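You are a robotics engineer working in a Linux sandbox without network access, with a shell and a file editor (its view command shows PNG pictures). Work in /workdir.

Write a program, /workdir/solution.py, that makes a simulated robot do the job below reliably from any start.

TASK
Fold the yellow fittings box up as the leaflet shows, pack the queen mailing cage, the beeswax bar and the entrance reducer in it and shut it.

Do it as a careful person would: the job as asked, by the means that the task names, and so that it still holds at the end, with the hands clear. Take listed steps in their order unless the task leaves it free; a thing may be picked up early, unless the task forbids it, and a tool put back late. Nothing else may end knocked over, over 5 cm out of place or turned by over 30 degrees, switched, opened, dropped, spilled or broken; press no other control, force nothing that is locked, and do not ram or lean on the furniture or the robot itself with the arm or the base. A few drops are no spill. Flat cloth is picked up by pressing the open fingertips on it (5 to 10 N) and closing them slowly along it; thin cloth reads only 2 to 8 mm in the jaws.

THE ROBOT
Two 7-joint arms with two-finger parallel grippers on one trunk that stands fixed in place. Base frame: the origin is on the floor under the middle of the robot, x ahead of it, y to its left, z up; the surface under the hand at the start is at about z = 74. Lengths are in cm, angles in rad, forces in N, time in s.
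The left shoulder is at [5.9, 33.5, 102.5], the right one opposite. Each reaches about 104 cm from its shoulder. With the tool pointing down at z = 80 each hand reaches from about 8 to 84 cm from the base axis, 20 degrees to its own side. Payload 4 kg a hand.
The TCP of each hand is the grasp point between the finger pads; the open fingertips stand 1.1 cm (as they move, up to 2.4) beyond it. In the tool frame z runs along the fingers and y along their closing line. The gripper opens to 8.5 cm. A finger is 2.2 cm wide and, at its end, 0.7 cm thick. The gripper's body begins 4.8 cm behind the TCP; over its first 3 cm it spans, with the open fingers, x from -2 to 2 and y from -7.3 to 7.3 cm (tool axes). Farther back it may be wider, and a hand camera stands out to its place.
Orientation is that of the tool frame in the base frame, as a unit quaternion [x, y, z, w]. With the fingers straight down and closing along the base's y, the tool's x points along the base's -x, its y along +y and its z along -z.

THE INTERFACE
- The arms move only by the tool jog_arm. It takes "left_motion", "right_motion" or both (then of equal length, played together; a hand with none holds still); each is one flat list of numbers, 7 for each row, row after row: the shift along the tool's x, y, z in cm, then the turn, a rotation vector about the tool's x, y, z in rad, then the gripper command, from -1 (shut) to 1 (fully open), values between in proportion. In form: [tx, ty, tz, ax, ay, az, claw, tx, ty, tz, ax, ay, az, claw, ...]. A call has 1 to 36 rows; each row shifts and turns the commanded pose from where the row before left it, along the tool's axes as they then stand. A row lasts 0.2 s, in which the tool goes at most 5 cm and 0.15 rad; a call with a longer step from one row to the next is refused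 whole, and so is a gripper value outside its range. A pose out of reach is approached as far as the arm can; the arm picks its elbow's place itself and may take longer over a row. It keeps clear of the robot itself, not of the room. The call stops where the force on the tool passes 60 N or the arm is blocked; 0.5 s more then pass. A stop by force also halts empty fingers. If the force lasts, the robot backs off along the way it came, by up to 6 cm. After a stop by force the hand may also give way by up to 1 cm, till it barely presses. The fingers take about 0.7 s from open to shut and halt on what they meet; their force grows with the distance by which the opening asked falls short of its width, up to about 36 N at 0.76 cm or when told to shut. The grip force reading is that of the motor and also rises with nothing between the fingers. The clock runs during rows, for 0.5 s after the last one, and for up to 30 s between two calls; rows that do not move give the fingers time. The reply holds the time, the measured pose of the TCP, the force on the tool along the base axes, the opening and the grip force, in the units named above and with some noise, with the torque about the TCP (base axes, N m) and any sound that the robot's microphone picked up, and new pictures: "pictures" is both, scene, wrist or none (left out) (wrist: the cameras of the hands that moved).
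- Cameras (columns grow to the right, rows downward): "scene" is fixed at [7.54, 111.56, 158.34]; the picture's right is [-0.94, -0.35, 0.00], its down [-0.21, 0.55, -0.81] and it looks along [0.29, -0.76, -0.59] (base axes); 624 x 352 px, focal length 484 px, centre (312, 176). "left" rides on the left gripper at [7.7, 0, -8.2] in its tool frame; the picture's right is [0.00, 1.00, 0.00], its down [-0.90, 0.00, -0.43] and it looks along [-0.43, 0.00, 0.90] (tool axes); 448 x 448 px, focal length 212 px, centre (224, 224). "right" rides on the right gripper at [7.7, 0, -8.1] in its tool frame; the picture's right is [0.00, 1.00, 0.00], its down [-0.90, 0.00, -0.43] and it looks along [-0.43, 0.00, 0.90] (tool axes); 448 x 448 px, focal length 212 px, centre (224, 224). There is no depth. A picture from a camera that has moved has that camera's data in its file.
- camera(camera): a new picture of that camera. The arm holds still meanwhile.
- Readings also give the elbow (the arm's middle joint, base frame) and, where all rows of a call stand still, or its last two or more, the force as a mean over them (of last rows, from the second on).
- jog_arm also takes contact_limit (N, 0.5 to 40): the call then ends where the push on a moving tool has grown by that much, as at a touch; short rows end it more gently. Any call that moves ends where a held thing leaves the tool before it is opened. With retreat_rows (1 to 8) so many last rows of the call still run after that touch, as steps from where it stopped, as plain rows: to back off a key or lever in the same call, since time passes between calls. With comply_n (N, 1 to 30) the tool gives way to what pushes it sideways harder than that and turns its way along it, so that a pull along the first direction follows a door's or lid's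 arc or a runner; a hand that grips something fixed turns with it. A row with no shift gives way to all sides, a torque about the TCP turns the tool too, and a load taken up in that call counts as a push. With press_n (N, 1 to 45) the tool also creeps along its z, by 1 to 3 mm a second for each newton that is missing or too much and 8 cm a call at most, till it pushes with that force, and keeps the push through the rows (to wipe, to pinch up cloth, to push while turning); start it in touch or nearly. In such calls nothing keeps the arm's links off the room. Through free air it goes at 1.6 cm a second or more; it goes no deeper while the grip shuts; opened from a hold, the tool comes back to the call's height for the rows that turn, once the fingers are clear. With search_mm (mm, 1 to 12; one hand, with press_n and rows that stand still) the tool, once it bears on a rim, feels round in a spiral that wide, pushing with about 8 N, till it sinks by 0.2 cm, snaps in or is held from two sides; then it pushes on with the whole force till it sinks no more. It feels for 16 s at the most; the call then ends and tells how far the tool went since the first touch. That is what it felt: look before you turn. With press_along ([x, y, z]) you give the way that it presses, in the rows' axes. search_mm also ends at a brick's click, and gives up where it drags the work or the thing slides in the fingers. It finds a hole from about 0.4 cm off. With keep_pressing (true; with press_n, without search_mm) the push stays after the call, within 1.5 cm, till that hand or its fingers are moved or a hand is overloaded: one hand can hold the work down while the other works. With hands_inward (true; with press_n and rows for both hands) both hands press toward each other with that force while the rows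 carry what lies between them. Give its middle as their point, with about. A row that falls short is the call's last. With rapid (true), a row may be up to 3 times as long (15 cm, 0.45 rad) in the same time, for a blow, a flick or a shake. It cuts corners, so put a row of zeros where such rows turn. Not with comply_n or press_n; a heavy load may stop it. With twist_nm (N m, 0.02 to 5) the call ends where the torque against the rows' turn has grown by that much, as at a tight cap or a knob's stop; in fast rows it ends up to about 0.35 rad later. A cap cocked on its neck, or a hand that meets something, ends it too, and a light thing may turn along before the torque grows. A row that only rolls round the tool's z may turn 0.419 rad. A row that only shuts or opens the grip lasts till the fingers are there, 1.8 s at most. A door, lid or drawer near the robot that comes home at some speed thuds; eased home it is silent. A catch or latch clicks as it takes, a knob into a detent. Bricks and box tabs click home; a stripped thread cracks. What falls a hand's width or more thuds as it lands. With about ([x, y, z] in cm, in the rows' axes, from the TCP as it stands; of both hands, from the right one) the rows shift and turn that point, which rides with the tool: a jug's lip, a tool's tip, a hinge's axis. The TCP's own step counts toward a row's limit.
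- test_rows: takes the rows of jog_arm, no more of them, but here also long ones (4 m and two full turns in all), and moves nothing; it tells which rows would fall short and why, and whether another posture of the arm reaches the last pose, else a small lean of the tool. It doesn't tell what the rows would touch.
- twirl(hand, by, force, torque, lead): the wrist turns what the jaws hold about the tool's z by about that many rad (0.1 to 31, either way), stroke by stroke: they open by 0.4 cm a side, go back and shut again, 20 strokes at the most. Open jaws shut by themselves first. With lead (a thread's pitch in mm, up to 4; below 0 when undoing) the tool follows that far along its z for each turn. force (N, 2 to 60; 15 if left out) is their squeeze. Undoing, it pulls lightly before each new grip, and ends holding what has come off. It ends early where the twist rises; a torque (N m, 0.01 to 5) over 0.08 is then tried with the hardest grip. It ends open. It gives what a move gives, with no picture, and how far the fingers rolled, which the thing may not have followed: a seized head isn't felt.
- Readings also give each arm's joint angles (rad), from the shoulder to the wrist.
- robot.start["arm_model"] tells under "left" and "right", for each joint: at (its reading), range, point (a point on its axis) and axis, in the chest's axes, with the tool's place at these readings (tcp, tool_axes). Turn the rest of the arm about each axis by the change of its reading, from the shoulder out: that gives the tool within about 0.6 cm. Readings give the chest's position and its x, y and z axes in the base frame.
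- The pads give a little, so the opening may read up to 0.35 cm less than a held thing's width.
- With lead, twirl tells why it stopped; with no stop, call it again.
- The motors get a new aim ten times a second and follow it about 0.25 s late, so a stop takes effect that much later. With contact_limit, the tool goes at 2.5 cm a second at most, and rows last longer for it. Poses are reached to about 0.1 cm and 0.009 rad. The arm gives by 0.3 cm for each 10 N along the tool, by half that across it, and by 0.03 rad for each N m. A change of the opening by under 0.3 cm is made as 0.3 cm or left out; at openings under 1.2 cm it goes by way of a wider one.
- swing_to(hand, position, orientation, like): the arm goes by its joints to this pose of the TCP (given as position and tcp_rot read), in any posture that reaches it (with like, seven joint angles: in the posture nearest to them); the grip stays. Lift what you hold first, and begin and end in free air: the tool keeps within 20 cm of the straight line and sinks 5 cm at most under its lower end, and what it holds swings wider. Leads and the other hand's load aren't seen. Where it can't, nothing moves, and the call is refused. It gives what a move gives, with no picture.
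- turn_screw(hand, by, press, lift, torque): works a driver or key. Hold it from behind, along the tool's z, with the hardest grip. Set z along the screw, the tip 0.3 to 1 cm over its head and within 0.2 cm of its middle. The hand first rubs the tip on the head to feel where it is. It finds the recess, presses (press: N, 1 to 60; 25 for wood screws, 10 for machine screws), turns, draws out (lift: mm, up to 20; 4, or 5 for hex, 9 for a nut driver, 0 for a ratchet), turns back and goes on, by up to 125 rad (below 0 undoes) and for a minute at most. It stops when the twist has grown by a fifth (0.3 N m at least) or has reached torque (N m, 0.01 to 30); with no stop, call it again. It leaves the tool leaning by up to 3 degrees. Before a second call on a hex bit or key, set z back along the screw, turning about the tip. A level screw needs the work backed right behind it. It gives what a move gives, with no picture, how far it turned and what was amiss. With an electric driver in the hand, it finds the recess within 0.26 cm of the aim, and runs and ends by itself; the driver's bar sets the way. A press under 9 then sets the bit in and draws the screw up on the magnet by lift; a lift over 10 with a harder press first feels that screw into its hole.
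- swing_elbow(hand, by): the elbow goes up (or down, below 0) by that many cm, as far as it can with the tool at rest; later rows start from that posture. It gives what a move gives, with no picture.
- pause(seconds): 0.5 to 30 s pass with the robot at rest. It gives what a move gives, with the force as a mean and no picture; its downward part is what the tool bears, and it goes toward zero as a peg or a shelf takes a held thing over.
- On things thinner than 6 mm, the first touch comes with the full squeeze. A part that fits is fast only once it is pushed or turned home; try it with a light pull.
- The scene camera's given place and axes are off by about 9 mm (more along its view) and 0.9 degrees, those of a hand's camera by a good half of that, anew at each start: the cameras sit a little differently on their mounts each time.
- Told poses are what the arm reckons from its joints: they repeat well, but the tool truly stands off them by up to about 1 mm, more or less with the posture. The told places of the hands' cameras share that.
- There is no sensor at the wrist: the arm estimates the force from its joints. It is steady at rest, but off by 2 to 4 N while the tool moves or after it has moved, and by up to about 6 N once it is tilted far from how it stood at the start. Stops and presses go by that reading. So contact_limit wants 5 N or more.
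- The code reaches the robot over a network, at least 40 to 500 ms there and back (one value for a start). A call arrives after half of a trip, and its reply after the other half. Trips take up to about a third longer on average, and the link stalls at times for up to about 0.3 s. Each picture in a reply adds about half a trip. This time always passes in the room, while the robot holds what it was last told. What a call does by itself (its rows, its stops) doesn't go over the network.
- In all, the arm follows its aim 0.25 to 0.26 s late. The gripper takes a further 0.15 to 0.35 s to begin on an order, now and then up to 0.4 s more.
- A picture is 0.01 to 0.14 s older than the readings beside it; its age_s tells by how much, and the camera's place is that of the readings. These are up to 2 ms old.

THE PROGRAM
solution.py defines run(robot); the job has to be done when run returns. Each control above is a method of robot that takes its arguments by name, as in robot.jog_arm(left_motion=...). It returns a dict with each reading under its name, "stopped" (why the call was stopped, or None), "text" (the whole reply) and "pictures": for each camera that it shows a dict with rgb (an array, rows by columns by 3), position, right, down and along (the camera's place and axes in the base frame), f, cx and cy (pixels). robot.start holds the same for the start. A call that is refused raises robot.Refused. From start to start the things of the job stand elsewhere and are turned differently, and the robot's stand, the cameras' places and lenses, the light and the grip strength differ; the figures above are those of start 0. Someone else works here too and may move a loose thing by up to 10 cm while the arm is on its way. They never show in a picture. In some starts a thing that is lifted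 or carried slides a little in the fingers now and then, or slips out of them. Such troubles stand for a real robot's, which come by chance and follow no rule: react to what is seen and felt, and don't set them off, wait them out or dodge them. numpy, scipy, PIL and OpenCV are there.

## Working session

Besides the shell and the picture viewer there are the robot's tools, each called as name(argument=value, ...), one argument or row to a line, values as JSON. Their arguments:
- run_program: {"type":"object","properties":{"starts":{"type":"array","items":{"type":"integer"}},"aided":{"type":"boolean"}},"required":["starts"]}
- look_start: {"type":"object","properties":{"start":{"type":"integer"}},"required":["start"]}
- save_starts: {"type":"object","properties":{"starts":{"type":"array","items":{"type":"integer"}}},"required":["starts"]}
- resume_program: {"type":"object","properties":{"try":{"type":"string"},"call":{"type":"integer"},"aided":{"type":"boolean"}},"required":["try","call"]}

Start 0 reads:
time_s: 0.0
left_position: [51.5, 17.31, 98.87]
left_tcp_rot: [0.001, 1.0, 0.0, 0.0]
left_force: [0.0, 0.0, 0.0]
left_torque: [0.0, 0.0, 0.0]
left_grip_width: 8.52
left_gripper_force: 0.1
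left_joint angles: [-0.178, 0.602, -0.867, 1.435, 0.463, 1.316, 2.424]
left_elbow: [28.9, 37.9, 137.4]
right_position: [51.61, -16.96, 101.54]
right_tcp_rot: [0.0, 1.0, 0.0, 0.0]
right_force: [0.0, 0.0, 0.0]
right_torque: [0.0, 0.0, 0.0]
right_grip_width: 8.52
right_gripper_force: 0.0
right_joint angles: [-0.105, 0.548, -0.749, 1.37, 0.372, 1.367, 2.498]
right_elbow: [27.3, -36.02, 138.61]
chest position: [-0.01, -0.0, 102.47]
chest axes: [[1.0, -0.0004, 0.0], [0.0004, 1.0, 0.0], [0.0, 0.0, 1.0]]
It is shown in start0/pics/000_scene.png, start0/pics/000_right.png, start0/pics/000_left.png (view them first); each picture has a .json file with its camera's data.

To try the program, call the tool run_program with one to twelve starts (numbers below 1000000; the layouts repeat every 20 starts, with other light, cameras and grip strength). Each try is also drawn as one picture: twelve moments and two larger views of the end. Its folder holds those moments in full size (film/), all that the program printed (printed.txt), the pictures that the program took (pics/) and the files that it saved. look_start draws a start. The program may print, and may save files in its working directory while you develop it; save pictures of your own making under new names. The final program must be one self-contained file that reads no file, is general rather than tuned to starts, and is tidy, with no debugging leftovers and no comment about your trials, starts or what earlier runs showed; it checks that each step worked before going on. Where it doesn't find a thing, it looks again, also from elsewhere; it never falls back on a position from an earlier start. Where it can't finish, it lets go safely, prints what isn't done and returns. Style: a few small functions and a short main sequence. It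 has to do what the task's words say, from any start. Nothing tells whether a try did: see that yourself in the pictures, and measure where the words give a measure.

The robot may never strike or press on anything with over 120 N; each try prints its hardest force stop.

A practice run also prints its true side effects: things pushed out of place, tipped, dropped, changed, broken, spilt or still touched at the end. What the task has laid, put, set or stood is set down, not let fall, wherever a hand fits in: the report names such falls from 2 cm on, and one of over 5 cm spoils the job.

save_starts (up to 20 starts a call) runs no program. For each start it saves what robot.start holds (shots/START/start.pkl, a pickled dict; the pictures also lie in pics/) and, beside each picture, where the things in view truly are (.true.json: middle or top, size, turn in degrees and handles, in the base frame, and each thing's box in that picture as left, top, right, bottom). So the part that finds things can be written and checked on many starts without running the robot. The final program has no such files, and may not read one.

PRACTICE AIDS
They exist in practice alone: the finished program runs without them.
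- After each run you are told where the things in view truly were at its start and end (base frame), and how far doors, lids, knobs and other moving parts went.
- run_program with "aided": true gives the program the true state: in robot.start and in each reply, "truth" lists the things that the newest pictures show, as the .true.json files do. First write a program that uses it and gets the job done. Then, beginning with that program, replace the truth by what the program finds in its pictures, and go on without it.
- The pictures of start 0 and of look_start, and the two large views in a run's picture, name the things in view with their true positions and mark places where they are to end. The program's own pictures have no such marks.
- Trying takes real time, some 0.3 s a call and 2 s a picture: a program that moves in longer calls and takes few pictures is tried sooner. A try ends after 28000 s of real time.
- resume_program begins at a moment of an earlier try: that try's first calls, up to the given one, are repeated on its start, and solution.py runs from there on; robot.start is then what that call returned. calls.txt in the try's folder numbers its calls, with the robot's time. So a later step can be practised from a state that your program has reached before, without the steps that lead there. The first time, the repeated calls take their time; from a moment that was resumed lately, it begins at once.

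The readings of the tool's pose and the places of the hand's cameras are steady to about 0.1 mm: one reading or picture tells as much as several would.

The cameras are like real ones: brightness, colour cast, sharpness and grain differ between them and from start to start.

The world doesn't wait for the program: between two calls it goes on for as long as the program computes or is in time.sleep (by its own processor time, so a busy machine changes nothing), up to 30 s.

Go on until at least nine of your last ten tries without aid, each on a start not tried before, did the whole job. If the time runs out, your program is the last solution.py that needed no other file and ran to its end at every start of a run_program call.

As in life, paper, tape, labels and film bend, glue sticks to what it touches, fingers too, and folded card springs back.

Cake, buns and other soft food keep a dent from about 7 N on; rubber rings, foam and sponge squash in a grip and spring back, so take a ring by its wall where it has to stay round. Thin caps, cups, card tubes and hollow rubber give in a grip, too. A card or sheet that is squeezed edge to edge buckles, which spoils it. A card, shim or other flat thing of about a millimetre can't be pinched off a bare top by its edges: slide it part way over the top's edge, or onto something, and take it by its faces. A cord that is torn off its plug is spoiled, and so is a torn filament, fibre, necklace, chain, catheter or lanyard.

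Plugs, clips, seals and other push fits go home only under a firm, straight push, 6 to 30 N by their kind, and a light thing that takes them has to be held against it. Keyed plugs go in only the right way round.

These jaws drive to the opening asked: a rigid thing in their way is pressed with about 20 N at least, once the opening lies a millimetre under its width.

```bash
cd /workdir; ls -laR . | head -50; cat start0/pics/*.json; nproc; free -g; python3 -V
```

```text
.:
total 16
drwxr-xr-x  4 agent agent 4096 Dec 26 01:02 .
drwxr-xr-x 22 root  root  4096 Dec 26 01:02 ..
drwxr-xr-x  2 agent agent 4096 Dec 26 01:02 pics
drwxr-xr-x  3 agent agent 4096 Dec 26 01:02 start0

./pics:
total 8
drwxr-xr-x 2 agent agent 4096 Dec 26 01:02 .
drwxr-xr-x 4 agent agent 4096 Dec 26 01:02 ..

./start0:
total 12
drwxr-xr-x 3 agent agent 4096 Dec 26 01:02 .
drwxr-xr-x 4 agent agent 4096 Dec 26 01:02 ..
drwxr-xr-x 2 agent agent 4096 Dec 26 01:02 pics

./start0/pics:
total 888
drwxr-xr-x 2 agent agent   4096 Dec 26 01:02 .
drwxr-xr-x 3 agent agent   4096 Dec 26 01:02 ..
-rw-r--r-- 1 agent agent    189 Jan  1  1970 000_left.json
-rw-r--r-- 1 agent agent 266740 Jan  1  1970 000_left.png
-rw-r--r-- 1 agent agent    194 Jan  1  1970 000_right.json
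-rw-r--r-- 1 agent agent 293578 Jan  1  1970 000_right.png
-rw-r--r-- 1 agent agent    197 Jan  1  1970 000_scene.json
-rw-r--r-- 1 agent agent 322913 Jan  1  1970 000_scene.png
{"position": [43.81, 17.31, 107.0], "right": [-0.001, 1.0, -0.0005], "down": [0.9024, 0.0011, 0.4309], "along": [0.4309, 0.0, -0.9024], "f": 212.1, "cx": 224.0, "cy": 224.0, "age_s": 0.045}{"position": [43.92, -16.93, 109.68], "right": [-0.0024, 1.0, -0.0002], "down": [0.9023, 0.0022, 0.4312], "along": [0.4312, 0.001, -0.9023], "f": 212.1, "cx": 224.0, "cy": 224.0, "age_s": 0.033}{"position": [7.54, 111.56, 158.34], "right": [-0.9356, -0.3532, 0.0], "down": [-0.2077, 0.5503, -0.8087], "along": [0.2856, -0.7566, -0.5882], "f": 483.6, "cx": 312.0, "cy": 176.0, "age_s": 0.051}2
               total        used        free      shared  buff/cache   available
Mem:               3           0           3           0           0           3
Swap:              0           0           0
Python 3.13.15
```

View /workdir/start0/pics/000_scene.png

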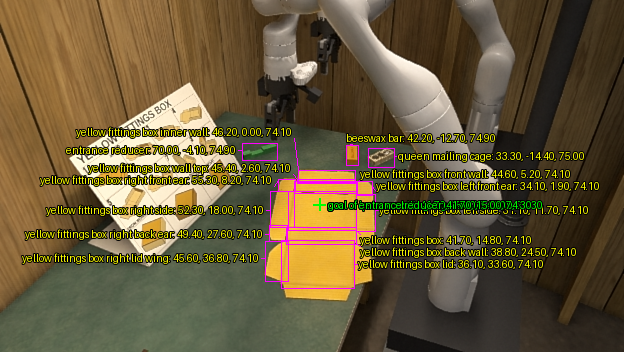

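View /workdir/start0/pics/000_right.png

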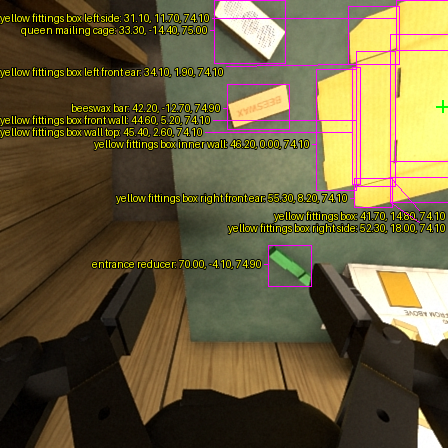

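View /workdir/start0/pics/000_left.png

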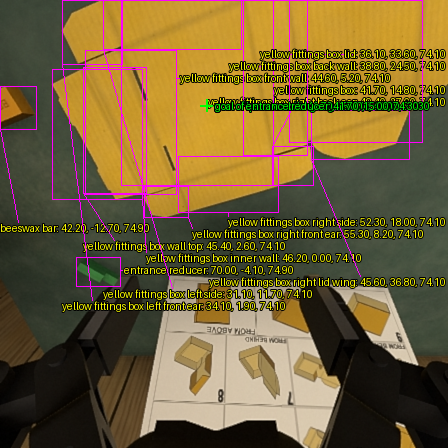

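save_starts(
  starts=[0,1,2,3,4,5,6,7,8,9,10,11,12,13,14,15,16,17,18,19],
)

```text
shots/0: start.pkl, pics/000_scene.true.json, pics/000_right.true.json, pics/000_left.true.json
shots/1: start.pkl, pics/000_scene.true.json, pics/000_right.true.json, pics/000_left.true.json
shots/2: start.pkl, pics/000_scene.true.json, pics/000_right.true.json, pics/000_left.true.json
shots/3: start.pkl, pics/000_scene.true.json, pics/000_right.true.json, pics/000_left.true.json
shots/4: start.pkl, pics/000_scene.true.json, pics/000_right.true.json, pics/000_left.true.json
shots/5: start.pkl, pics/000_scene.true.json, pics/000_right.true.json, pics/000_left.true.json
shots/6: start.pkl, pics/000_scene.true.json, pics/000_right.true.json, pics/000_left.true.json
shots/7: start.pkl, pics/000_scene.true.json, pics/000_right.true.json, pics/000_left.true.json
shots/8: start.pkl, pics/000_scene.true.json, pics/000_right.true.json, pics/000_left.true.json
shots/9: start.pkl, pics/000_scene.true.json, pics/000_right.true.json, pics/000_left.true.json
shots/10: start.pkl, pics/000_scene.true.json, pics/000_right.true.json, pics/000_left.true.json
shots/11: start.pkl, pics/000_scene.true.json, pics/000_right.true.json, pics/000_left.true.json
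shots/12: start.pkl, pics/000_scene.true.json, pics/000_right.true.json, pics/000_left.true.json
shots/13: start.pkl, pics/000_scene.true.json, pics/000_right.true.json, pics/000_left.true.json
shots/14: start.pkl, pics/000_scene.true.json, pics/000_right.true.json, pics/000_left.true.json
shots/15: start.pkl, pics/000_scene.true.json, pics/000_right.true.json, pics/000_left.true.json
shots/16: start.pkl, pics/000_scene.true.json, pics/000_right.true.json, pics/000_left.true.json
shots/17: start.pkl, pics/000_scene.true.json, pics/000_right.true.json, pics/000_left.true.json
shots/18: start.pkl, pics/000_scene.true.json, pics/000_right.true.json, pics/000_left.true.json
shots/19: start.pkl, pics/000_scene.true.json, pics/000_right.true.json, pics/000_left.true.json
```

```bash
cd /workdir; ls shots/0 shots/0/pics; cat shots/0/pics/000_scene.true.json; echo; python3 -c "
import pickle
d=pickle.load(open('shots/0/start.pkl','rb'))
for k,v in d.items():
    if k!='pictures': print(k, v)
print({k:{a:(b if a!='rgb' else b.shape) for a,b in v.items()} for k,v in d['pictures'].items()})
"; pip list 2>/dev/null
```

```text
shots/0:
pics
start.pkl

shots/0/pics:
000_left.json
000_left.png
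000_left.true.json
000_right.json
000_right.png
000_right.true.json
000_scene.json
000_scene.png
000_scene.true.json
{"time_s": 0.0, "things": [{"name": "yellow fittings box", "centre": [41.7, 14.8, 74.1], "size": [17.3, 15.3, 0.3], "yaw": 17.0, "tilt": 0, "foot_top_z": [74.0, 74.3], "box": [288, 191, 356, 230]}, {"name": "queen mailing cage", "centre": [33.3, -14.4, 75.0], "size": [8.2, 3.2, 1.9], "yaw": -122.0, "tilt": 0, "foot_top_z": [74.0, 75.9], "box": [368, 148, 394, 167]}, {"name": "yellow fittings box inside", "top": [41.7, 15.0, 74.3], "size": [14.6, 11.6], "yaw": 17.0}, {"name": "beeswax bar", "centre": [42.2, -12.7, 74.9], "size": [8.4, 3.4, 1.8], "yaw": -73.0, "tilt": 0, "foot_top_z": [74.0, 75.8], "box": [346, 145, 358, 165]}, {"name": "entrance reducer", "centre": [70.0, -4.1, 74.9], "size": [11.0, 1.9, 1.9], "yaw": -130.0, "tilt": 0, "foot_top_z": [74.0, 75.9], "box": [242, 143, 277, 160]}, {"name": "yellow fittings box right side", "centre": [52.3, 18.0, 74.1], "moves": "turns", "axis": [0.29, -0.96, 0.0], "pivot": [50.0, 17.3, 74.1], "now": 0.0, "shut_open": [90.0, 0.0], "box": [270, 191, 294, 227]}, {"name": "yellow fittings box right front ear", "centre": [55.3, 8.2, 74.1], "handles": [[55.5, 5.9, 74.1]], "moves": "turns", "axis": [-0.96, -0.29, 0.0], "pivot": [54.5, 11.0, 74.1], "now": -0.0, "shut_open": [90.0, 0.0], "box": [278, 179, 295, 191]}, {"name": "yellow fittings box right back ear", "centre": [49.4, 27.6, 74.1], "handles": [[48.4, 29.5, 74.1]], "moves": "turns", "axis": [0.96, 0.29, 0.0], "pivot": [50.3, 25.1, 74.1], "now": 0.0, "shut_open": [90.0, 0.0], "box": [269, 225, 287, 241]}, {"name": "yellow fittings box front wall", "centre": [44.6, 5.2, 74.1], "moves": "turns", "axis": [-0.96, -0.29, 0.0], "pivot": [43.9, 7.5, 74.1], "now": -0.0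, "shut_open": [90.0, 0.0], "box": [294, 181, 356, 193]}, {"name": "yellow fittings box back wall", "centre": [38.8, 24.5, 74.1], "moves": "turns", "axis": [0.96, 0.29, 0.0], "pivot": [39.5, 22.2, 74.1], "now": -0.0, "shut_open": [90.0, 0.0], "box": [286, 227, 356, 244]}, {"name": "yellow fittings box wall top", "centre": [45.4, 2.6, 74.1], "moves": "turns", "axis": [-0.96, -0.29, 0.0], "pivot": [45.3, 2.9, 74.1], "now": -0.0, "shut_open": [90.0, 0.0], "box": [297, 179, 355, 183]}, {"name": "yellow fittings box inner wall", "centre": [46.2, 0.0, 74.1], "handles": [[46.6, -1.5, 74.1]], "moves": "turns", "axis": [-0.96, -0.29, 0.0], "pivot": [45.5, 2.3, 74.1], "now": 0.0, "shut_open": [90.0, 0.0], "box": [298, 170, 355, 182]}, {"name": "yellow fittings box right lid wing", "centre": [45.6, 36.8, 74.1], "handles": [[46.6, 38.3, 74.1]], "moves": "turns", "axis": [0.29, -0.96, 0.0], "pivot": [43.9, 36.0, 74.1], "now": 0.0, "shut_open": [90.0, 0.0], "box": [265, 241, 288, 281]}, {"name": "yellow fittings box left side", "centre": [31.1, 11.7, 74.1], "moves": "turns", "axis": [-0.29, 0.96, 0.0], "pivot": [33.4, 12.4, 74.1], "now": 0.0, "shut_open": [90.0, 0.0], "box": [356, 194, 375, 231]}, {"name": "yellow fittings box lid", "centre": [36.1, 33.6, 74.1], "moves": "turns", "axis": [0.96, 0.29, 0.0], "pivot": [38.1, 26.8, 74.1], "now": 0.0, "shut_open": [90.0, 0.0], "box": [281, 240, 354, 288]}, {"name": "yellow fittings box left front ear", "centre": [34.1, 1.9, 74.1], "handles": [[35.7, 0.0, 74.1]], "moves": "turns", "axis": [-0.96, -0.29, 0.0], "pivot": [33.2, 4.6, 74.1], "now": -0.0, "shut_open": [90.0, 0.0], "box": [357, 181, 372, 195]}]}
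stopped None
text time_s: 0.0
left_position: [51.5, 17.31, 98.87]
left_tcp_rot: [0.001, 1.0, 0.0, 0.0]
left_force: [0.0, 0.0, 0.0]
left_torque: [0.0, 0.0, 0.0]
left_grip_width: 8.52
left_gripper_force: 0.1
left_joint angles: [-0.178, 0.602, -0.867, 1.435, 0.463, 1.316, 2.424]
left_elbow: [28.9, 37.9, 137.4]
right_position: [51.61, -16.96, 101.54]
right_tcp_rot: [0.0, 1.0, 0.0, 0.0]
right_force: [0.0, 0.0, 0.0]
right_torque: [0.0, 0.0, 0.0]
right_grip_width: 8.52
right_gripper_force: 0.0
right_joint angles: [-0.105, 0.548, -0.749, 1.37, 0.372, 1.367, 2.498]
right_elbow: [27.3, -36.02, 138.61]
chest position: [-0.01, -0.0, 102.47]
chest axes: [[1.0, -0.0004, 0.0], [0.0004, 1.0, 0.0], [0.0, 0.0, 1.0]]
time_s 0.0
left_position [51.5, 17.31, 98.87]
left_tcp_rot [0.001, 1.0, 0.0, 0.0]
left_force [0.0, 0.0, 0.0]
left_torque [0.0, 0.0, 0.0]
left_grip_width 8.52
left_gripper_force 0.1
left_joint angles [-0.178, 0.602, -0.867, 1.435, 0.463, 1.316, 2.424]
left_elbow [28.9, 37.9, 137.4]
right_position [51.61, -16.96, 101.54]
right_tcp_rot [0.0, 1.0, 0.0, 0.0]
right_force [0.0, 0.0, 0.0]
right_torque [0.0, 0.0, 0.0]
right_grip_width 8.52
right_gripper_force 0.0
right_joint angles [-0.105, 0.548, -0.749, 1.37, 0.372, 1.367, 2.498]
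right_elbow [27.3, -36.02, 138.61]
chest position [-0.01, -0.0, 102.47]
chest axes [[1.0, -0.0004, 0.0], [0.0004, 1.0, 0.0], [0.0, 0.0, 1.0]]
arm_model {'left': {'at': [-0.17767, 0.60196, -0.8676, 1.43484, 0.46251, 1.3165, 2.42391], 'range': [[-3.05433, 3.05433], [-2.19911, 2.19911], [-3.05433, 3.05433], [0.03491, 2.53073], [-3.05433, 3.05433], [-2.04204, 2.04204], [-3.05433, 3.05433]], 'point': [[6.0, 33.0, -12.84], [5.91, 33.53, 0.0], [17.52, 36.26, 17.34], [28.92, 37.89, 34.96], [43.79, 24.13, 30.0], [51.5, 17.37, 27.34], [51.49, 17.35, 10.59]], 'axis': [[0.0, 0.0, -1.0], [-0.1767, 0.9843, 0.0], [0.5573, 0.1, 0.8242], [0.5046, 0.7475, -0.4319], [0.7288, -0.637, -0.251], [0.6581, 0.7529, 0.0], [0.0004, -0.0003, -1.0]], 'slides': [False, False, False, False, False, False, False], 'tcp': [51.5, 17.35, -3.61], 'tool_axes': [[-1.0, 0.0006, -0.0004], [0.0006, 1.0, -0.0003], [0.0004, -0.0003, -1.0]]}, 'right': {'at': [-0.10507, 0.54768, -0.74944, 1.36991, 0.37106, 1.36572, 2.49739], 'range': [[-3.05433, 3.05433], [-2.19911, 2.19911], [-3.05433, 3.05433], [0.03491, 2.53073], [-3.05433, 3.05433], [-2.04204, 2.04204], [-3.05433, 3.05433]], 'point': [[6.0, -33.0, -12.84], [5.94, -33.53, 0.0], [16.77, -35.32, 17.96], [27.35, -35.97, 36.15], [43.33, -23.19, 32.14], [51.61, -16.94, 29.99], [51.61, -16.93, 13.24]], 'axis': [[0.0, 0.0, 1.0], [0.105, 0.9945, 0.0], [-0.5179, 0.0547, -0.8537], [-0.5016, 0.789, 0.3548], [-0.7824, -0.5887, 0.2032], [-0.6013, 0.799, -0.0003], [-0.0005, 0.0001, 1.0]], 'slides': [False, False, False, False, False, False, False], 'tcp': [51.62, -16.93, -0.96], 'tool_axes': [[-1.0, -0.0009, -0.0005], [-0.0009, 1.0, -0.0001], [0.0005, -0.0001, -1.0]]}}
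{'scene': {'position': array([  7.54, 111.56, 158.34]), 'right': array([-0.9356, -0.3532,  0.    ]), 'down': array([-0.2077,  0.5503, -0.8087]), 'along': array([ 0.2856, -0.7566, -0.5882]), 'f': 483.6, 'cx': 312.0, 'cy': 176.0, 'age_s': 0.051, 'rgb': (352, 624, 3)}, 'right': {'position': array([ 43.92, -16.93, 109.68]), 'right': array([-2.4e-03,  1.0e+00, -2.0e-04]), 'down': array([0.9023, 0.0022, 0.4312]), 'along': array([ 0.4312,  0.001 , -0.9023]), 'f': 212.1, 'cx': 224.0, 'cy': 224.0, 'age_s': 0.033, 'rgb': (448, 448, 3)}, 'left': {'position': array([ 43.81,  17.31, 107.  ]), 'right': array([-1.e-03,  1.e+00, -5.e-04]), 'down': array([0.9024, 0.0011, 0.4309]), 'along': array([ 0.4309,  0.    , -0.9024]), 'f': 212.1, 'cx': 224.0, 'cy': 224.0, 'age_s': 0.045, 'rgb': (448, 448, 3)}}
```

```bash
cd /workdir; python3 -c "
from PIL import Image
ims=[Image.open(f'shots/{i}/pics/000_scene.png') for i in range(20)]
for p in range(2):
    W=Image.new('RGB',(624*3,352*4))
    for i,im in enumerate(ims[p*12:p*12+12]): W.paste(im,(624*(i%3),352*(i//3)))
    W.save(f'pics/scenes{p}.png')
"
```

```text
(no output)
```

View /workdir/pics/scenes0.png

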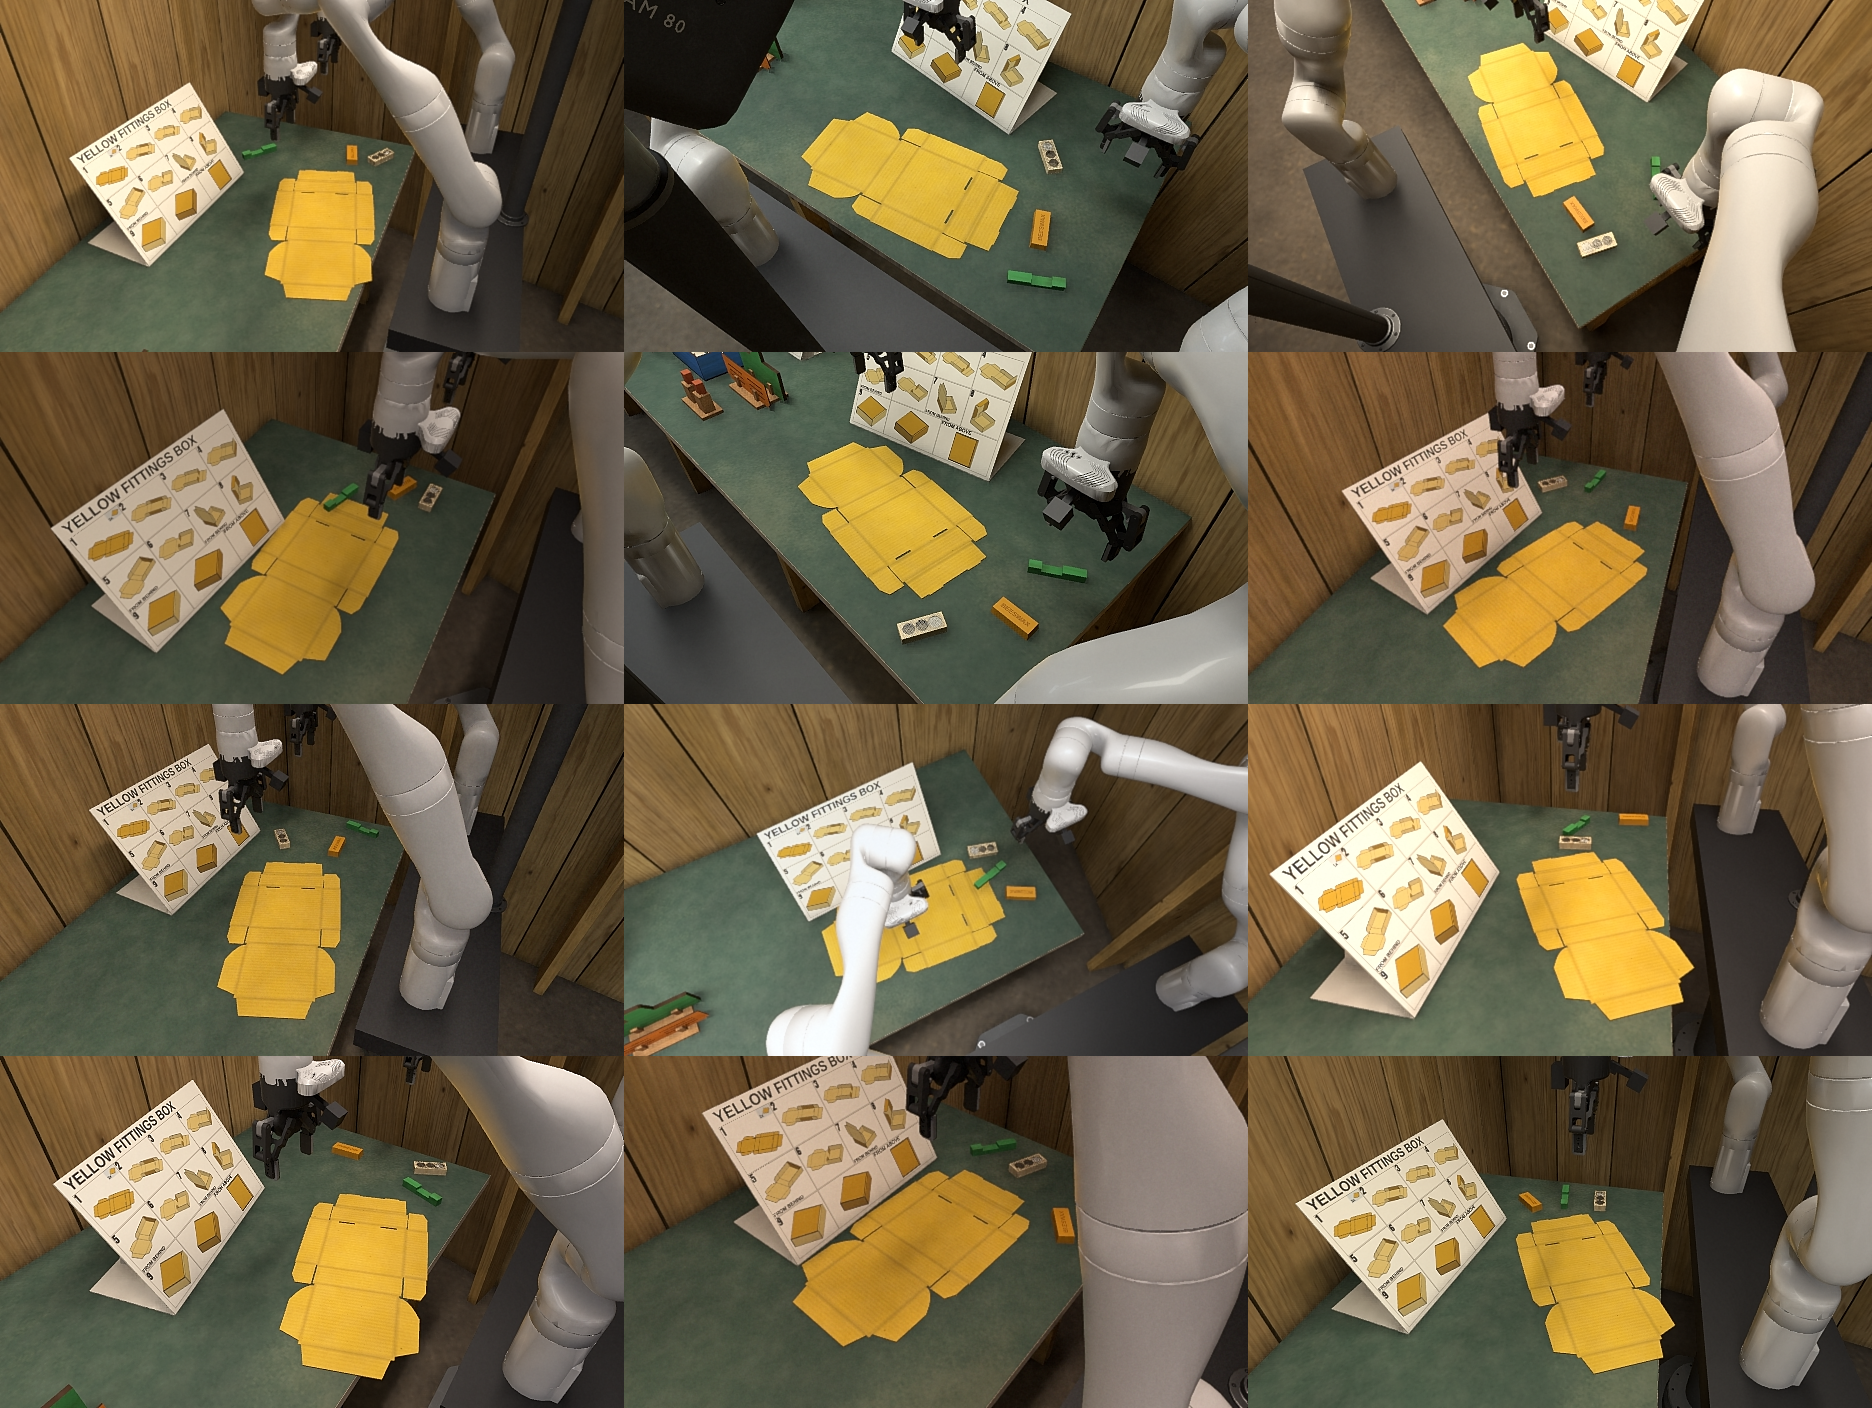

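```bash
cd /workdir; python3 -c "
import json
for i in range(20):
    th={}
    for c in ['scene','left','right']:
        for t in json.load(open(f'shots/{i}/pics/000_{c}.true.json'))['things']: th[t['name']]=t
    b=th['yellow fittings box']
    print(i,b['centre'],b['size'],b['yaw'], th['yellow fittings box inside']['size'], '|', *[(th[n]['centre'],th[n]['size'],th[n]['yaw']) if n in th else None for n in ['queen mailing cage','beeswax bar','entrance reducer']], [n for n in th if 'yellow' not in n and n not in ['queen mailing cage','beeswax bar','entrance reducer']])
"; python3 -c "import numpy,scipy,cv2,PIL;print(numpy.__version__,scipy.__version__,cv2.__version__)"; python3 -c "import mujoco"; python3 -c "import matplotlib"; which gcc g++
```

```text
0 [41.7, 14.8, 74.1] [17.3, 15.3, 0.3] 17.0 [14.6, 11.6] | ([33.3, -14.4, 75.0], [8.2, 3.2, 1.9], -122.0) ([42.2, -12.7, 74.9], [8.4, 3.4, 1.8], -73.0) ([70.0, -4.1, 74.9], [11.0, 1.9, 1.9], -130.0) []
1 [37.9, 11.3, 74.1] [17.3, 15.3, 0.3] 6.0 [14.6, 11.6] | ([59.7, -7.0, 75.0], [8.2, 3.2, 1.9], 42.0) ([41.8, -13.8, 74.9], [8.4, 3.4, 1.8], 21.0) ([31.3, -18.1, 74.9], [11.0, 1.9, 1.9], 115.0) ['fittings box leaflet']
2 [47.1, 25.6, 74.1] [17.3, 15.3, 0.3] -9.0 [14.6, 11.6] | ([42.2, -8.5, 75.0], [8.2, 3.2, 1.9], 167.0) ([42.8, 0.0, 74.9], [8.4, 3.4, 1.8], 92.0) ([63.9, -2.1, 74.9], [11.0, 1.9, 1.9], -123.0) ['fittings box leaflet']
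3 [58.8, 3.2, 74.2] [17.3, 15.3, 0.3] 1.0 [14.6, 11.6] | ([43.7, -24.8, 75.0], [8.2, 3.2, 1.9], -91.0) ([51.6, -24.8, 74.9], [8.4, 3.4, 1.8], 68.0) ([63.5, -13.3, 75.2], [11.0, 1.9, 1.9], -106.0) []
4 [47.4, 15.6, 74.1] [17.3, 15.3, 0.3] -6.0 [14.6, 11.6] | ([33.2, -6.2, 75.0], [8.2, 3.2, 1.9], -26.0) ([46.7, -16.1, 74.9], [8.4, 3.4, 1.8], -89.0) ([60.6, -15.0, 74.9], [11.0, 1.9, 1.9], -58.0) ['fittings box leaflet']
5 [41.2, 17.0, 74.1] [17.3, 15.3, 0.3] -27.0 [14.6, 11.6] | ([58.0, -14.8, 75.0], [8.2, 3.2, 1.9], -135.0) ([31.7, -6.7, 74.9], [8.4, 3.4, 1.8], -86.0) ([46.2, -20.6, 74.9], [11.0, 1.9, 1.9], -101.0) ['fittings box leaflet']
6 [42.0, 21.0, 74.1] [17.3, 15.3, 0.3] 19.0 [14.6, 11.6] | ([55.9, -5.0, 75.0], [8.2, 3.2, 1.9], -53.0) ([38.6, -7.6, 74.9], [8.4, 3.4, 1.8], -87.0) ([34.0, -19.5, 74.9], [11.0, 1.9, 1.9], -14.0) ['fittings box leaflet']
7 [53.1, 13.3, 74.2] [17.3, 15.3, 0.3] -5.0 [14.6, 11.6] | ([64.1, -7.8, 75.0], [8.2, 3.2, 1.9], 73.0) ([47.5, -11.0, 74.9], [8.4, 3.4, 1.8], 61.0) ([56.1, -5.9, 75.2], [11.0, 1.9, 1.9], 105.0) []
8 [42.4, 7.5, 74.1] [17.3, 15.3, 0.3] 27.0 [14.6, 11.6] | ([48.3, -14.5, 75.0], [8.2, 3.2, 1.9], -174.0) ([34.0, -30.7, 74.9], [8.4, 3.4, 1.8], -173.0) ([49.4, -23.6, 74.9], [11.0, 1.9, 1.9], 65.0) []
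9 [43.6, 21.7, 74.1] [17.3, 15.3, 0.3] 22.0 [14.6, 11.6] | ([43.6, -13.6, 75.0], [8.2, 3.2, 1.9], -152.0) ([66.3, -9.4, 74.9], [8.4, 3.4, 1.8], 4.0) ([41.2, -2.9, 74.9], [11.0, 1.9, 1.9], -18.0) ['fittings box leaflet']
10 [53.2, 2.5, 74.1] [17.3, 15.3, 0.3] -2.0 [14.6, 11.6] | ([50.1, -25.2, 75.0], [8.2, 3.2, 1.9], -111.0) ([34.5, -13.0, 74.9], [8.4, 3.4, 1.8], -53.0) ([60.3, -26.2, 74.9], [11.0, 1.9, 1.9], -124.0) []
11 [43.8, 11.0, 74.1] [17.3, 15.3, 0.3] 28.0 [14.6, 11.6] | ([42.5, -15.1, 75.0], [8.2, 3.2, 1.9], -83.0) ([62.2, -10.4, 74.9], [8.4, 3.4, 1.8], -44.0) ([52.9, -15.4, 74.9], [11.0, 1.9, 1.9], -81.0) []
12 [37.6, 18.3, 74.1] [17.3, 15.3, 0.3] 23.0 [14.6, 11.6] | ([27.5, -2.7, 75.0], [8.2, 3.2, 1.9], -174.0) ([44.5, -7.2, 74.9], [8.4, 3.4, 1.8], 97.0) ([55.9, 1.3, 74.9], [11.0, 1.9, 1.9], -113.0) ['fittings box leaflet']
13 [42.0, 14.2, 74.1] [17.3, 15.3, 0.3] 16.0 [14.6, 11.6] | ([49.8, -12.6, 75.0], [8.2, 3.2, 1.9], -171.0) ([61.2, -16.7, 74.9], [8.4, 3.4, 1.8], -165.0) ([47.5, -7.2, 74.9], [11.0, 1.9, 1.9], -179.0) ['fittings box leaflet']
14 [42.9, 17.8, 74.1] [17.3, 15.3, 0.3] -26.0 [14.6, 11.6] | ([46.0, -13.7, 75.0], [8.2, 3.2, 1.9], 101.0) ([63.9, -2.9, 74.9], [8.4, 3.4, 1.8], 176.0) ([43.9, -1.2, 75.2], [11.0, 1.9, 1.9], 69.0) ['fittings box leaflet']
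15 [47.7, 9.1, 74.1] [17.3, 15.3, 0.3] -17.0 [14.6, 11.6] | ([34.6, -13.4, 75.0], [8.2, 3.2, 1.9], -100.0) ([48.8, -16.7, 74.9], [8.4, 3.4, 1.8], -59.0) ([72.4, -8.4, 74.9], [11.0, 1.9, 1.9], -179.0) ['fittings box leaflet']
16 [35.7, 20.1, 74.1] [17.3, 15.3, 0.3] 7.0 [14.6, 11.6] | ([56.1, -3.7, 75.0], [8.2, 3.2, 1.9], -153.0) ([36.9, -4.1, 74.9], [8.4, 3.4, 1.8], 31.0) ([44.8, -19.3, 74.9], [11.0, 1.9, 1.9], -11.0) ['fittings box leaflet']
17 [57.3, 8.9, 74.1] [17.3, 15.3, 0.3] -15.0 [14.6, 11.6] | ([38.3, -14.6, 75.0], [8.2, 3.2, 1.9], -157.0) ([53.1, -20.6, 74.9], [8.4, 3.4, 1.8], 161.0) ([65.3, -29.7, 74.9], [11.0, 1.9, 1.9], -176.0) []
18 [44.7, 12.0, 74.1] [17.3, 15.3, 0.3] 10.0 [14.6, 11.6] | ([42.7, -16.2, 75.0], [8.2, 3.2, 1.9], -27.0) ([60.9, -1.8, 74.9], [8.4, 3.4, 1.8], 25.0) ([54.4, -15.3, 74.9], [11.0, 1.9, 1.9], 39.0) ['fittings box leaflet']
19 [43.4, 14.0, 74.1] [17.3, 15.3, 0.3] -15.0 [14.6, 11.6] | ([43.5, -12.7, 75.0], [8.2, 3.2, 1.9], 53.0) ([60.6, -10.8, 74.9], [8.4, 3.4, 1.8], -135.0) ([57.0, -19.0, 74.9], [11.0, 1.9, 1.9], -9.0) []
2.3.5 1.16.1 4.12.0Traceback (most recent call last):
  File "<string>", line 1, in <module>
    import matplotlib
ModuleNotFoundError: No module named 'matplotlib'
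which: no gcc in (/usr/local/sbin:/usr/local/bin:/usr/sbin:/usr/bin:/sbin:/bin)
which: no g++ in (/usr/local/sbin:/usr/local/bin:/usr/sbin:/usr/bin:/sbin:/bin)
```

```bash
cd /workdir; python3 -c "import mujoco; print(mujoco.__version__)"; python3 - <<'E'
import json
for i in [1,2,4,5,6,9]:
    th={}
    for c in ['scene','left','right']:
        for t in json.load(open(f'shots/{i}/pics/000_{c}.true.json'))['things']: th[t['name']]=t
    print(i, th['fittings box leaflet'])
import numpy as np
# all parts in box frame
allp={}
for i in range(20):
    th={}
    for c in ['scene','left','right']:
        for t in json.load(open(f'shots/{i}/pics/000_{c}.true.json'))['things']: th[t['name']]=t
    b=th['yellow fittings box']; 
    a=th['yellow fittings box back wall']['axis']; yaw=np.arctan2(a[1],a[0])
    R=np.array([[np.cos(yaw),np.sin(yaw),0],[-np.sin(yaw),np.cos(yaw),0],[0,0,1]])
    c=np.array(b['centre']); c[2]=74
    for n,t in th.items():
        if 'yellow' in n:
            for k in ['centre','pivot','top']:
                if k in t: allp.setdefault((n,k),[]).append(R@(np.array(t[k])-c))
            if 'handles' in t:
                for j,h in enumerate(t['handles']): allp.setdefault((n,'h%d'%j),[]).append(R@(np.array(h)-c))
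            if 'axis' in t: allp.setdefault((n,'axis'),[]).append(R@np.array(t['axis']))
            if 'shut_open' in t: allp.setdefault((n,'so'),[]).append(t['shut_open'])
for k,v in sorted(allp.items()): print(k,np.round(np.mean(v,0),2),len(v))
E
```

```text
3.10.0
1 {'name': 'fittings box leaflet', 'centre': [73.9, 23.1, 87.3], 'size': [42.0, 19.3, 26.5], 'yaw': -101.0, 'tilt': 0, 'foot_top_z': [74.0, 100.5], 'box': [365, 241, 448, 347]}
2 {'name': 'fittings box leaflet', 'centre': [80.0, 40.5, 87.3], 'size': [42.0, 19.3, 26.5], 'yaw': -74.0, 'tilt': 0, 'foot_top_z': [74.0, 100.5], 'box': [395, 295, 448, 341]}
4 {'name': 'fittings box leaflet', 'centre': [75.2, 34.6, 87.3], 'size': [42.0, 19.3, 26.5], 'yaw': -77.0, 'tilt': 0, 'foot_top_z': [74.0, 100.5], 'box': [385, 271, 448, 339]}
5 {'name': 'fittings box leaflet', 'centre': [70.2, 17.3, 87.3], 'size': [42.0, 19.3, 26.5], 'yaw': -103.0, 'tilt': 0, 'foot_top_z': [74.0, 100.5], 'box': [324, 218, 448, 359]}
6 {'name': 'fittings box leaflet', 'centre': [75.7, 13.1, 87.3], 'size': [42.0, 19.3, 26.5], 'yaw': -94.0, 'tilt': 0, 'foot_top_z': [74.0, 100.5], 'box': [254, 246, 448, 448]}
9 {'name': 'fittings box leaflet', 'centre': [78.3, 39.7, 87.3], 'size': [42.0, 19.3, 26.5], 'yaw': -74.0, 'tilt': 0, 'foot_top_z': [74.0, 100.5], 'box': [385, 286, 448, 365]}
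('yellow fittings box', 'centre') [0.   0.   0.11] 20
('yellow fittings box back wall', 'axis') [1. 0. 0.] 20
('yellow fittings box back wall', 'centre') [ 0.02 10.06  0.1 ] 20
('yellow fittings box back wall', 'pivot') [0.01 7.65 0.1 ] 20
('yellow fittings box back wall', 'so') [90.  0.] 20
('yellow fittings box front wall', 'axis') [-1.  0.  0.] 17
('yellow fittings box front wall', 'centre') [  0.   -10.07   0.11] 17
('yellow fittings box front wall', 'pivot') [ 0.01 -7.67  0.11] 17
('yellow fittings box front wall', 'so') [90.  0.] 17
('yellow fittings box inner wall', 'axis') [-1.  0.  0.] 15
('yellow fittings box inner wall', 'centre') [ 1.000e-02 -1.551e+01  1.000e-01] 15
('yellow fittings box inner wall', 'h0') [ 1.000e-02 -1.706e+01  1.000e-01] 15
('yellow fittings box inner wall', 'pivot') [ 1.000e-02 -1.313e+01  1.100e-01] 15
('yellow fittings box inner wall', 'so') [90.  0.] 15
('yellow fittings box inside', 'top') [0.01 0.17 0.3 ] 20
('yellow fittings box left back ear', 'axis') [1. 0. 0.] 15
('yellow fittings box left back ear', 'centre') [-11.04  10.01   0.11] 15
('yellow fittings box left back ear', 'h0') [-10.06  12.07   0.11] 15
('yellow fittings box left back ear', 'pivot') [-11.11   7.32   0.1 ] 15
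('yellow fittings box left back ear', 'so') [90.  0.] 15
('yellow fittings box left front ear', 'axis') [-1. -0.  0.] 7
('yellow fittings box left front ear', 'centre') [-11.03 -10.24   0.11] 7
('yellow fittings box left front ear', 'h0') [-10.06 -12.52   0.11] 7
('yellow fittings box left front ear', 'pivot') [-11.1   -7.32   0.11] 7
('yellow fittings box left front ear', 'so') [90.  0.] 7
('yellow fittings box left lid wing', 'axis') [-0.  1.  0.] 8
('yellow fittings box left lid wing', 'centre') [-10.02  19.92   0.11] 8
('yellow fittings box left lid wing', 'h0') [-11.4   21.04   0.11] 8
('yellow fittings box left lid wing', 'pivot') [-8.19 19.63  0.11] 8
('yellow fittings box left lid wing', 'so') [90.  0.] 8
('yellow fittings box left side', 'axis') [-0.  1.  0.] 15
('yellow fittings box left side', 'centre') [-11.06  -0.     0.11] 15
('yellow fittings box left side', 'pivot') [-8.64 -0.    0.11] 15
('yellow fittings box left side', 'so') [90.  0.] 15
('yellow fittings box lid', 'axis') [1. 0. 0.] 19
('yellow fittings box lid', 'centre') [ 0.02 19.61  0.11] 19
('yellow fittings box lid', 'pivot') [1.000e-02 1.246e+01 1.000e-01] 19
('yellow fittings box lid', 'so') [90.  0.] 19
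('yellow fittings box lid flap', 'axis') [1. 0. 0.] 8
('yellow fittings box lid flap', 'centre') [ 0.03 28.7   0.1 ] 8
('yellow fittings box lid flap', 'h0') [ 0.05 29.93  0.1 ] 8
('yellow fittings box lid flap', 'pivot') [ 0.05 26.75  0.1 ] 8
('yellow fittings box lid flap', 'so') [90.  0.] 8
('yellow fittings box right back ear', 'axis') [1. 0. 0.] 20
('yellow fittings box right back ear', 'centre') [11.06 10.    0.11] 20
('yellow fittings box right back ear', 'h0') [10.64 12.06  0.1 ] 20
('yellow fittings box right back ear', 'pivot') [11.15  7.31  0.1 ] 20
('yellow fittings box right back ear', 'so') [90.  0.] 20
('yellow fittings box right front ear', 'axis') [-1. -0.  0.] 14
('yellow fittings box right front ear', 'centre') [ 11.06 -10.26   0.11] 14
('yellow fittings box right front ear', 'h0') [ 10.63 -12.51   0.11] 14
('yellow fittings box right front ear', 'pivot') [11.14 -7.33  0.11] 14
('yellow fittings box right front ear', 'so') [90.  0.] 14
('yellow fittings box right lid wing', 'axis') [ 0. -1.  0.] 17
('yellow fittings box right lid wing', 'centre') [10.04 19.92  0.11] 17
('yellow fittings box right lid wing', 'h0') [11.41 21.03  0.11] 17
('yellow fittings box right lid wing', 'pivot') [ 8.21 19.61  0.11] 17
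('yellow fittings box right lid wing', 'so') [90.  0.] 17
('yellow fittings box right side', 'axis') [ 0. -1.  0.] 17
('yellow fittings box right side', 'centre') [ 1.108e+01 -1.000e-02  1.000e-01] 17
('yellow fittings box right side', 'pivot') [ 8.66 -0.01  0.1 ] 17
('yellow fittings box right side', 'so') [90.  0.] 17
('yellow fittings box wall top', 'axis') [-1.  0.  0.] 16
('yellow fittings box wall top', 'centre') [ 1.000e-02 -1.281e+01  1.100e-01] 16
('yellow fittings box wall top', 'pivot') [  0.02 -12.46   0.11] 16
('yellow fittings box wall top', 'so') [90.  0.] 16
```

```bash
cd /workdir; python3 -c "
from PIL import Image
im=Image.open('shots/8/pics/000_scene.png').crop((10,50,270,330)).resize((1300,1400),Image.LANCZOS); im.save('pics/leaf8.png')
ims=[Image.open(f'shots/{i}/pics/000_left.png') for i in range(12)]
W=Image.new('RGB',(448*4,448*3))
for i,im in enumerate(ims): W.paste(im,(448*(i%4),448*(i//4)))
W.save('pics/lefts.png')
"
```

```text
(no output)
```

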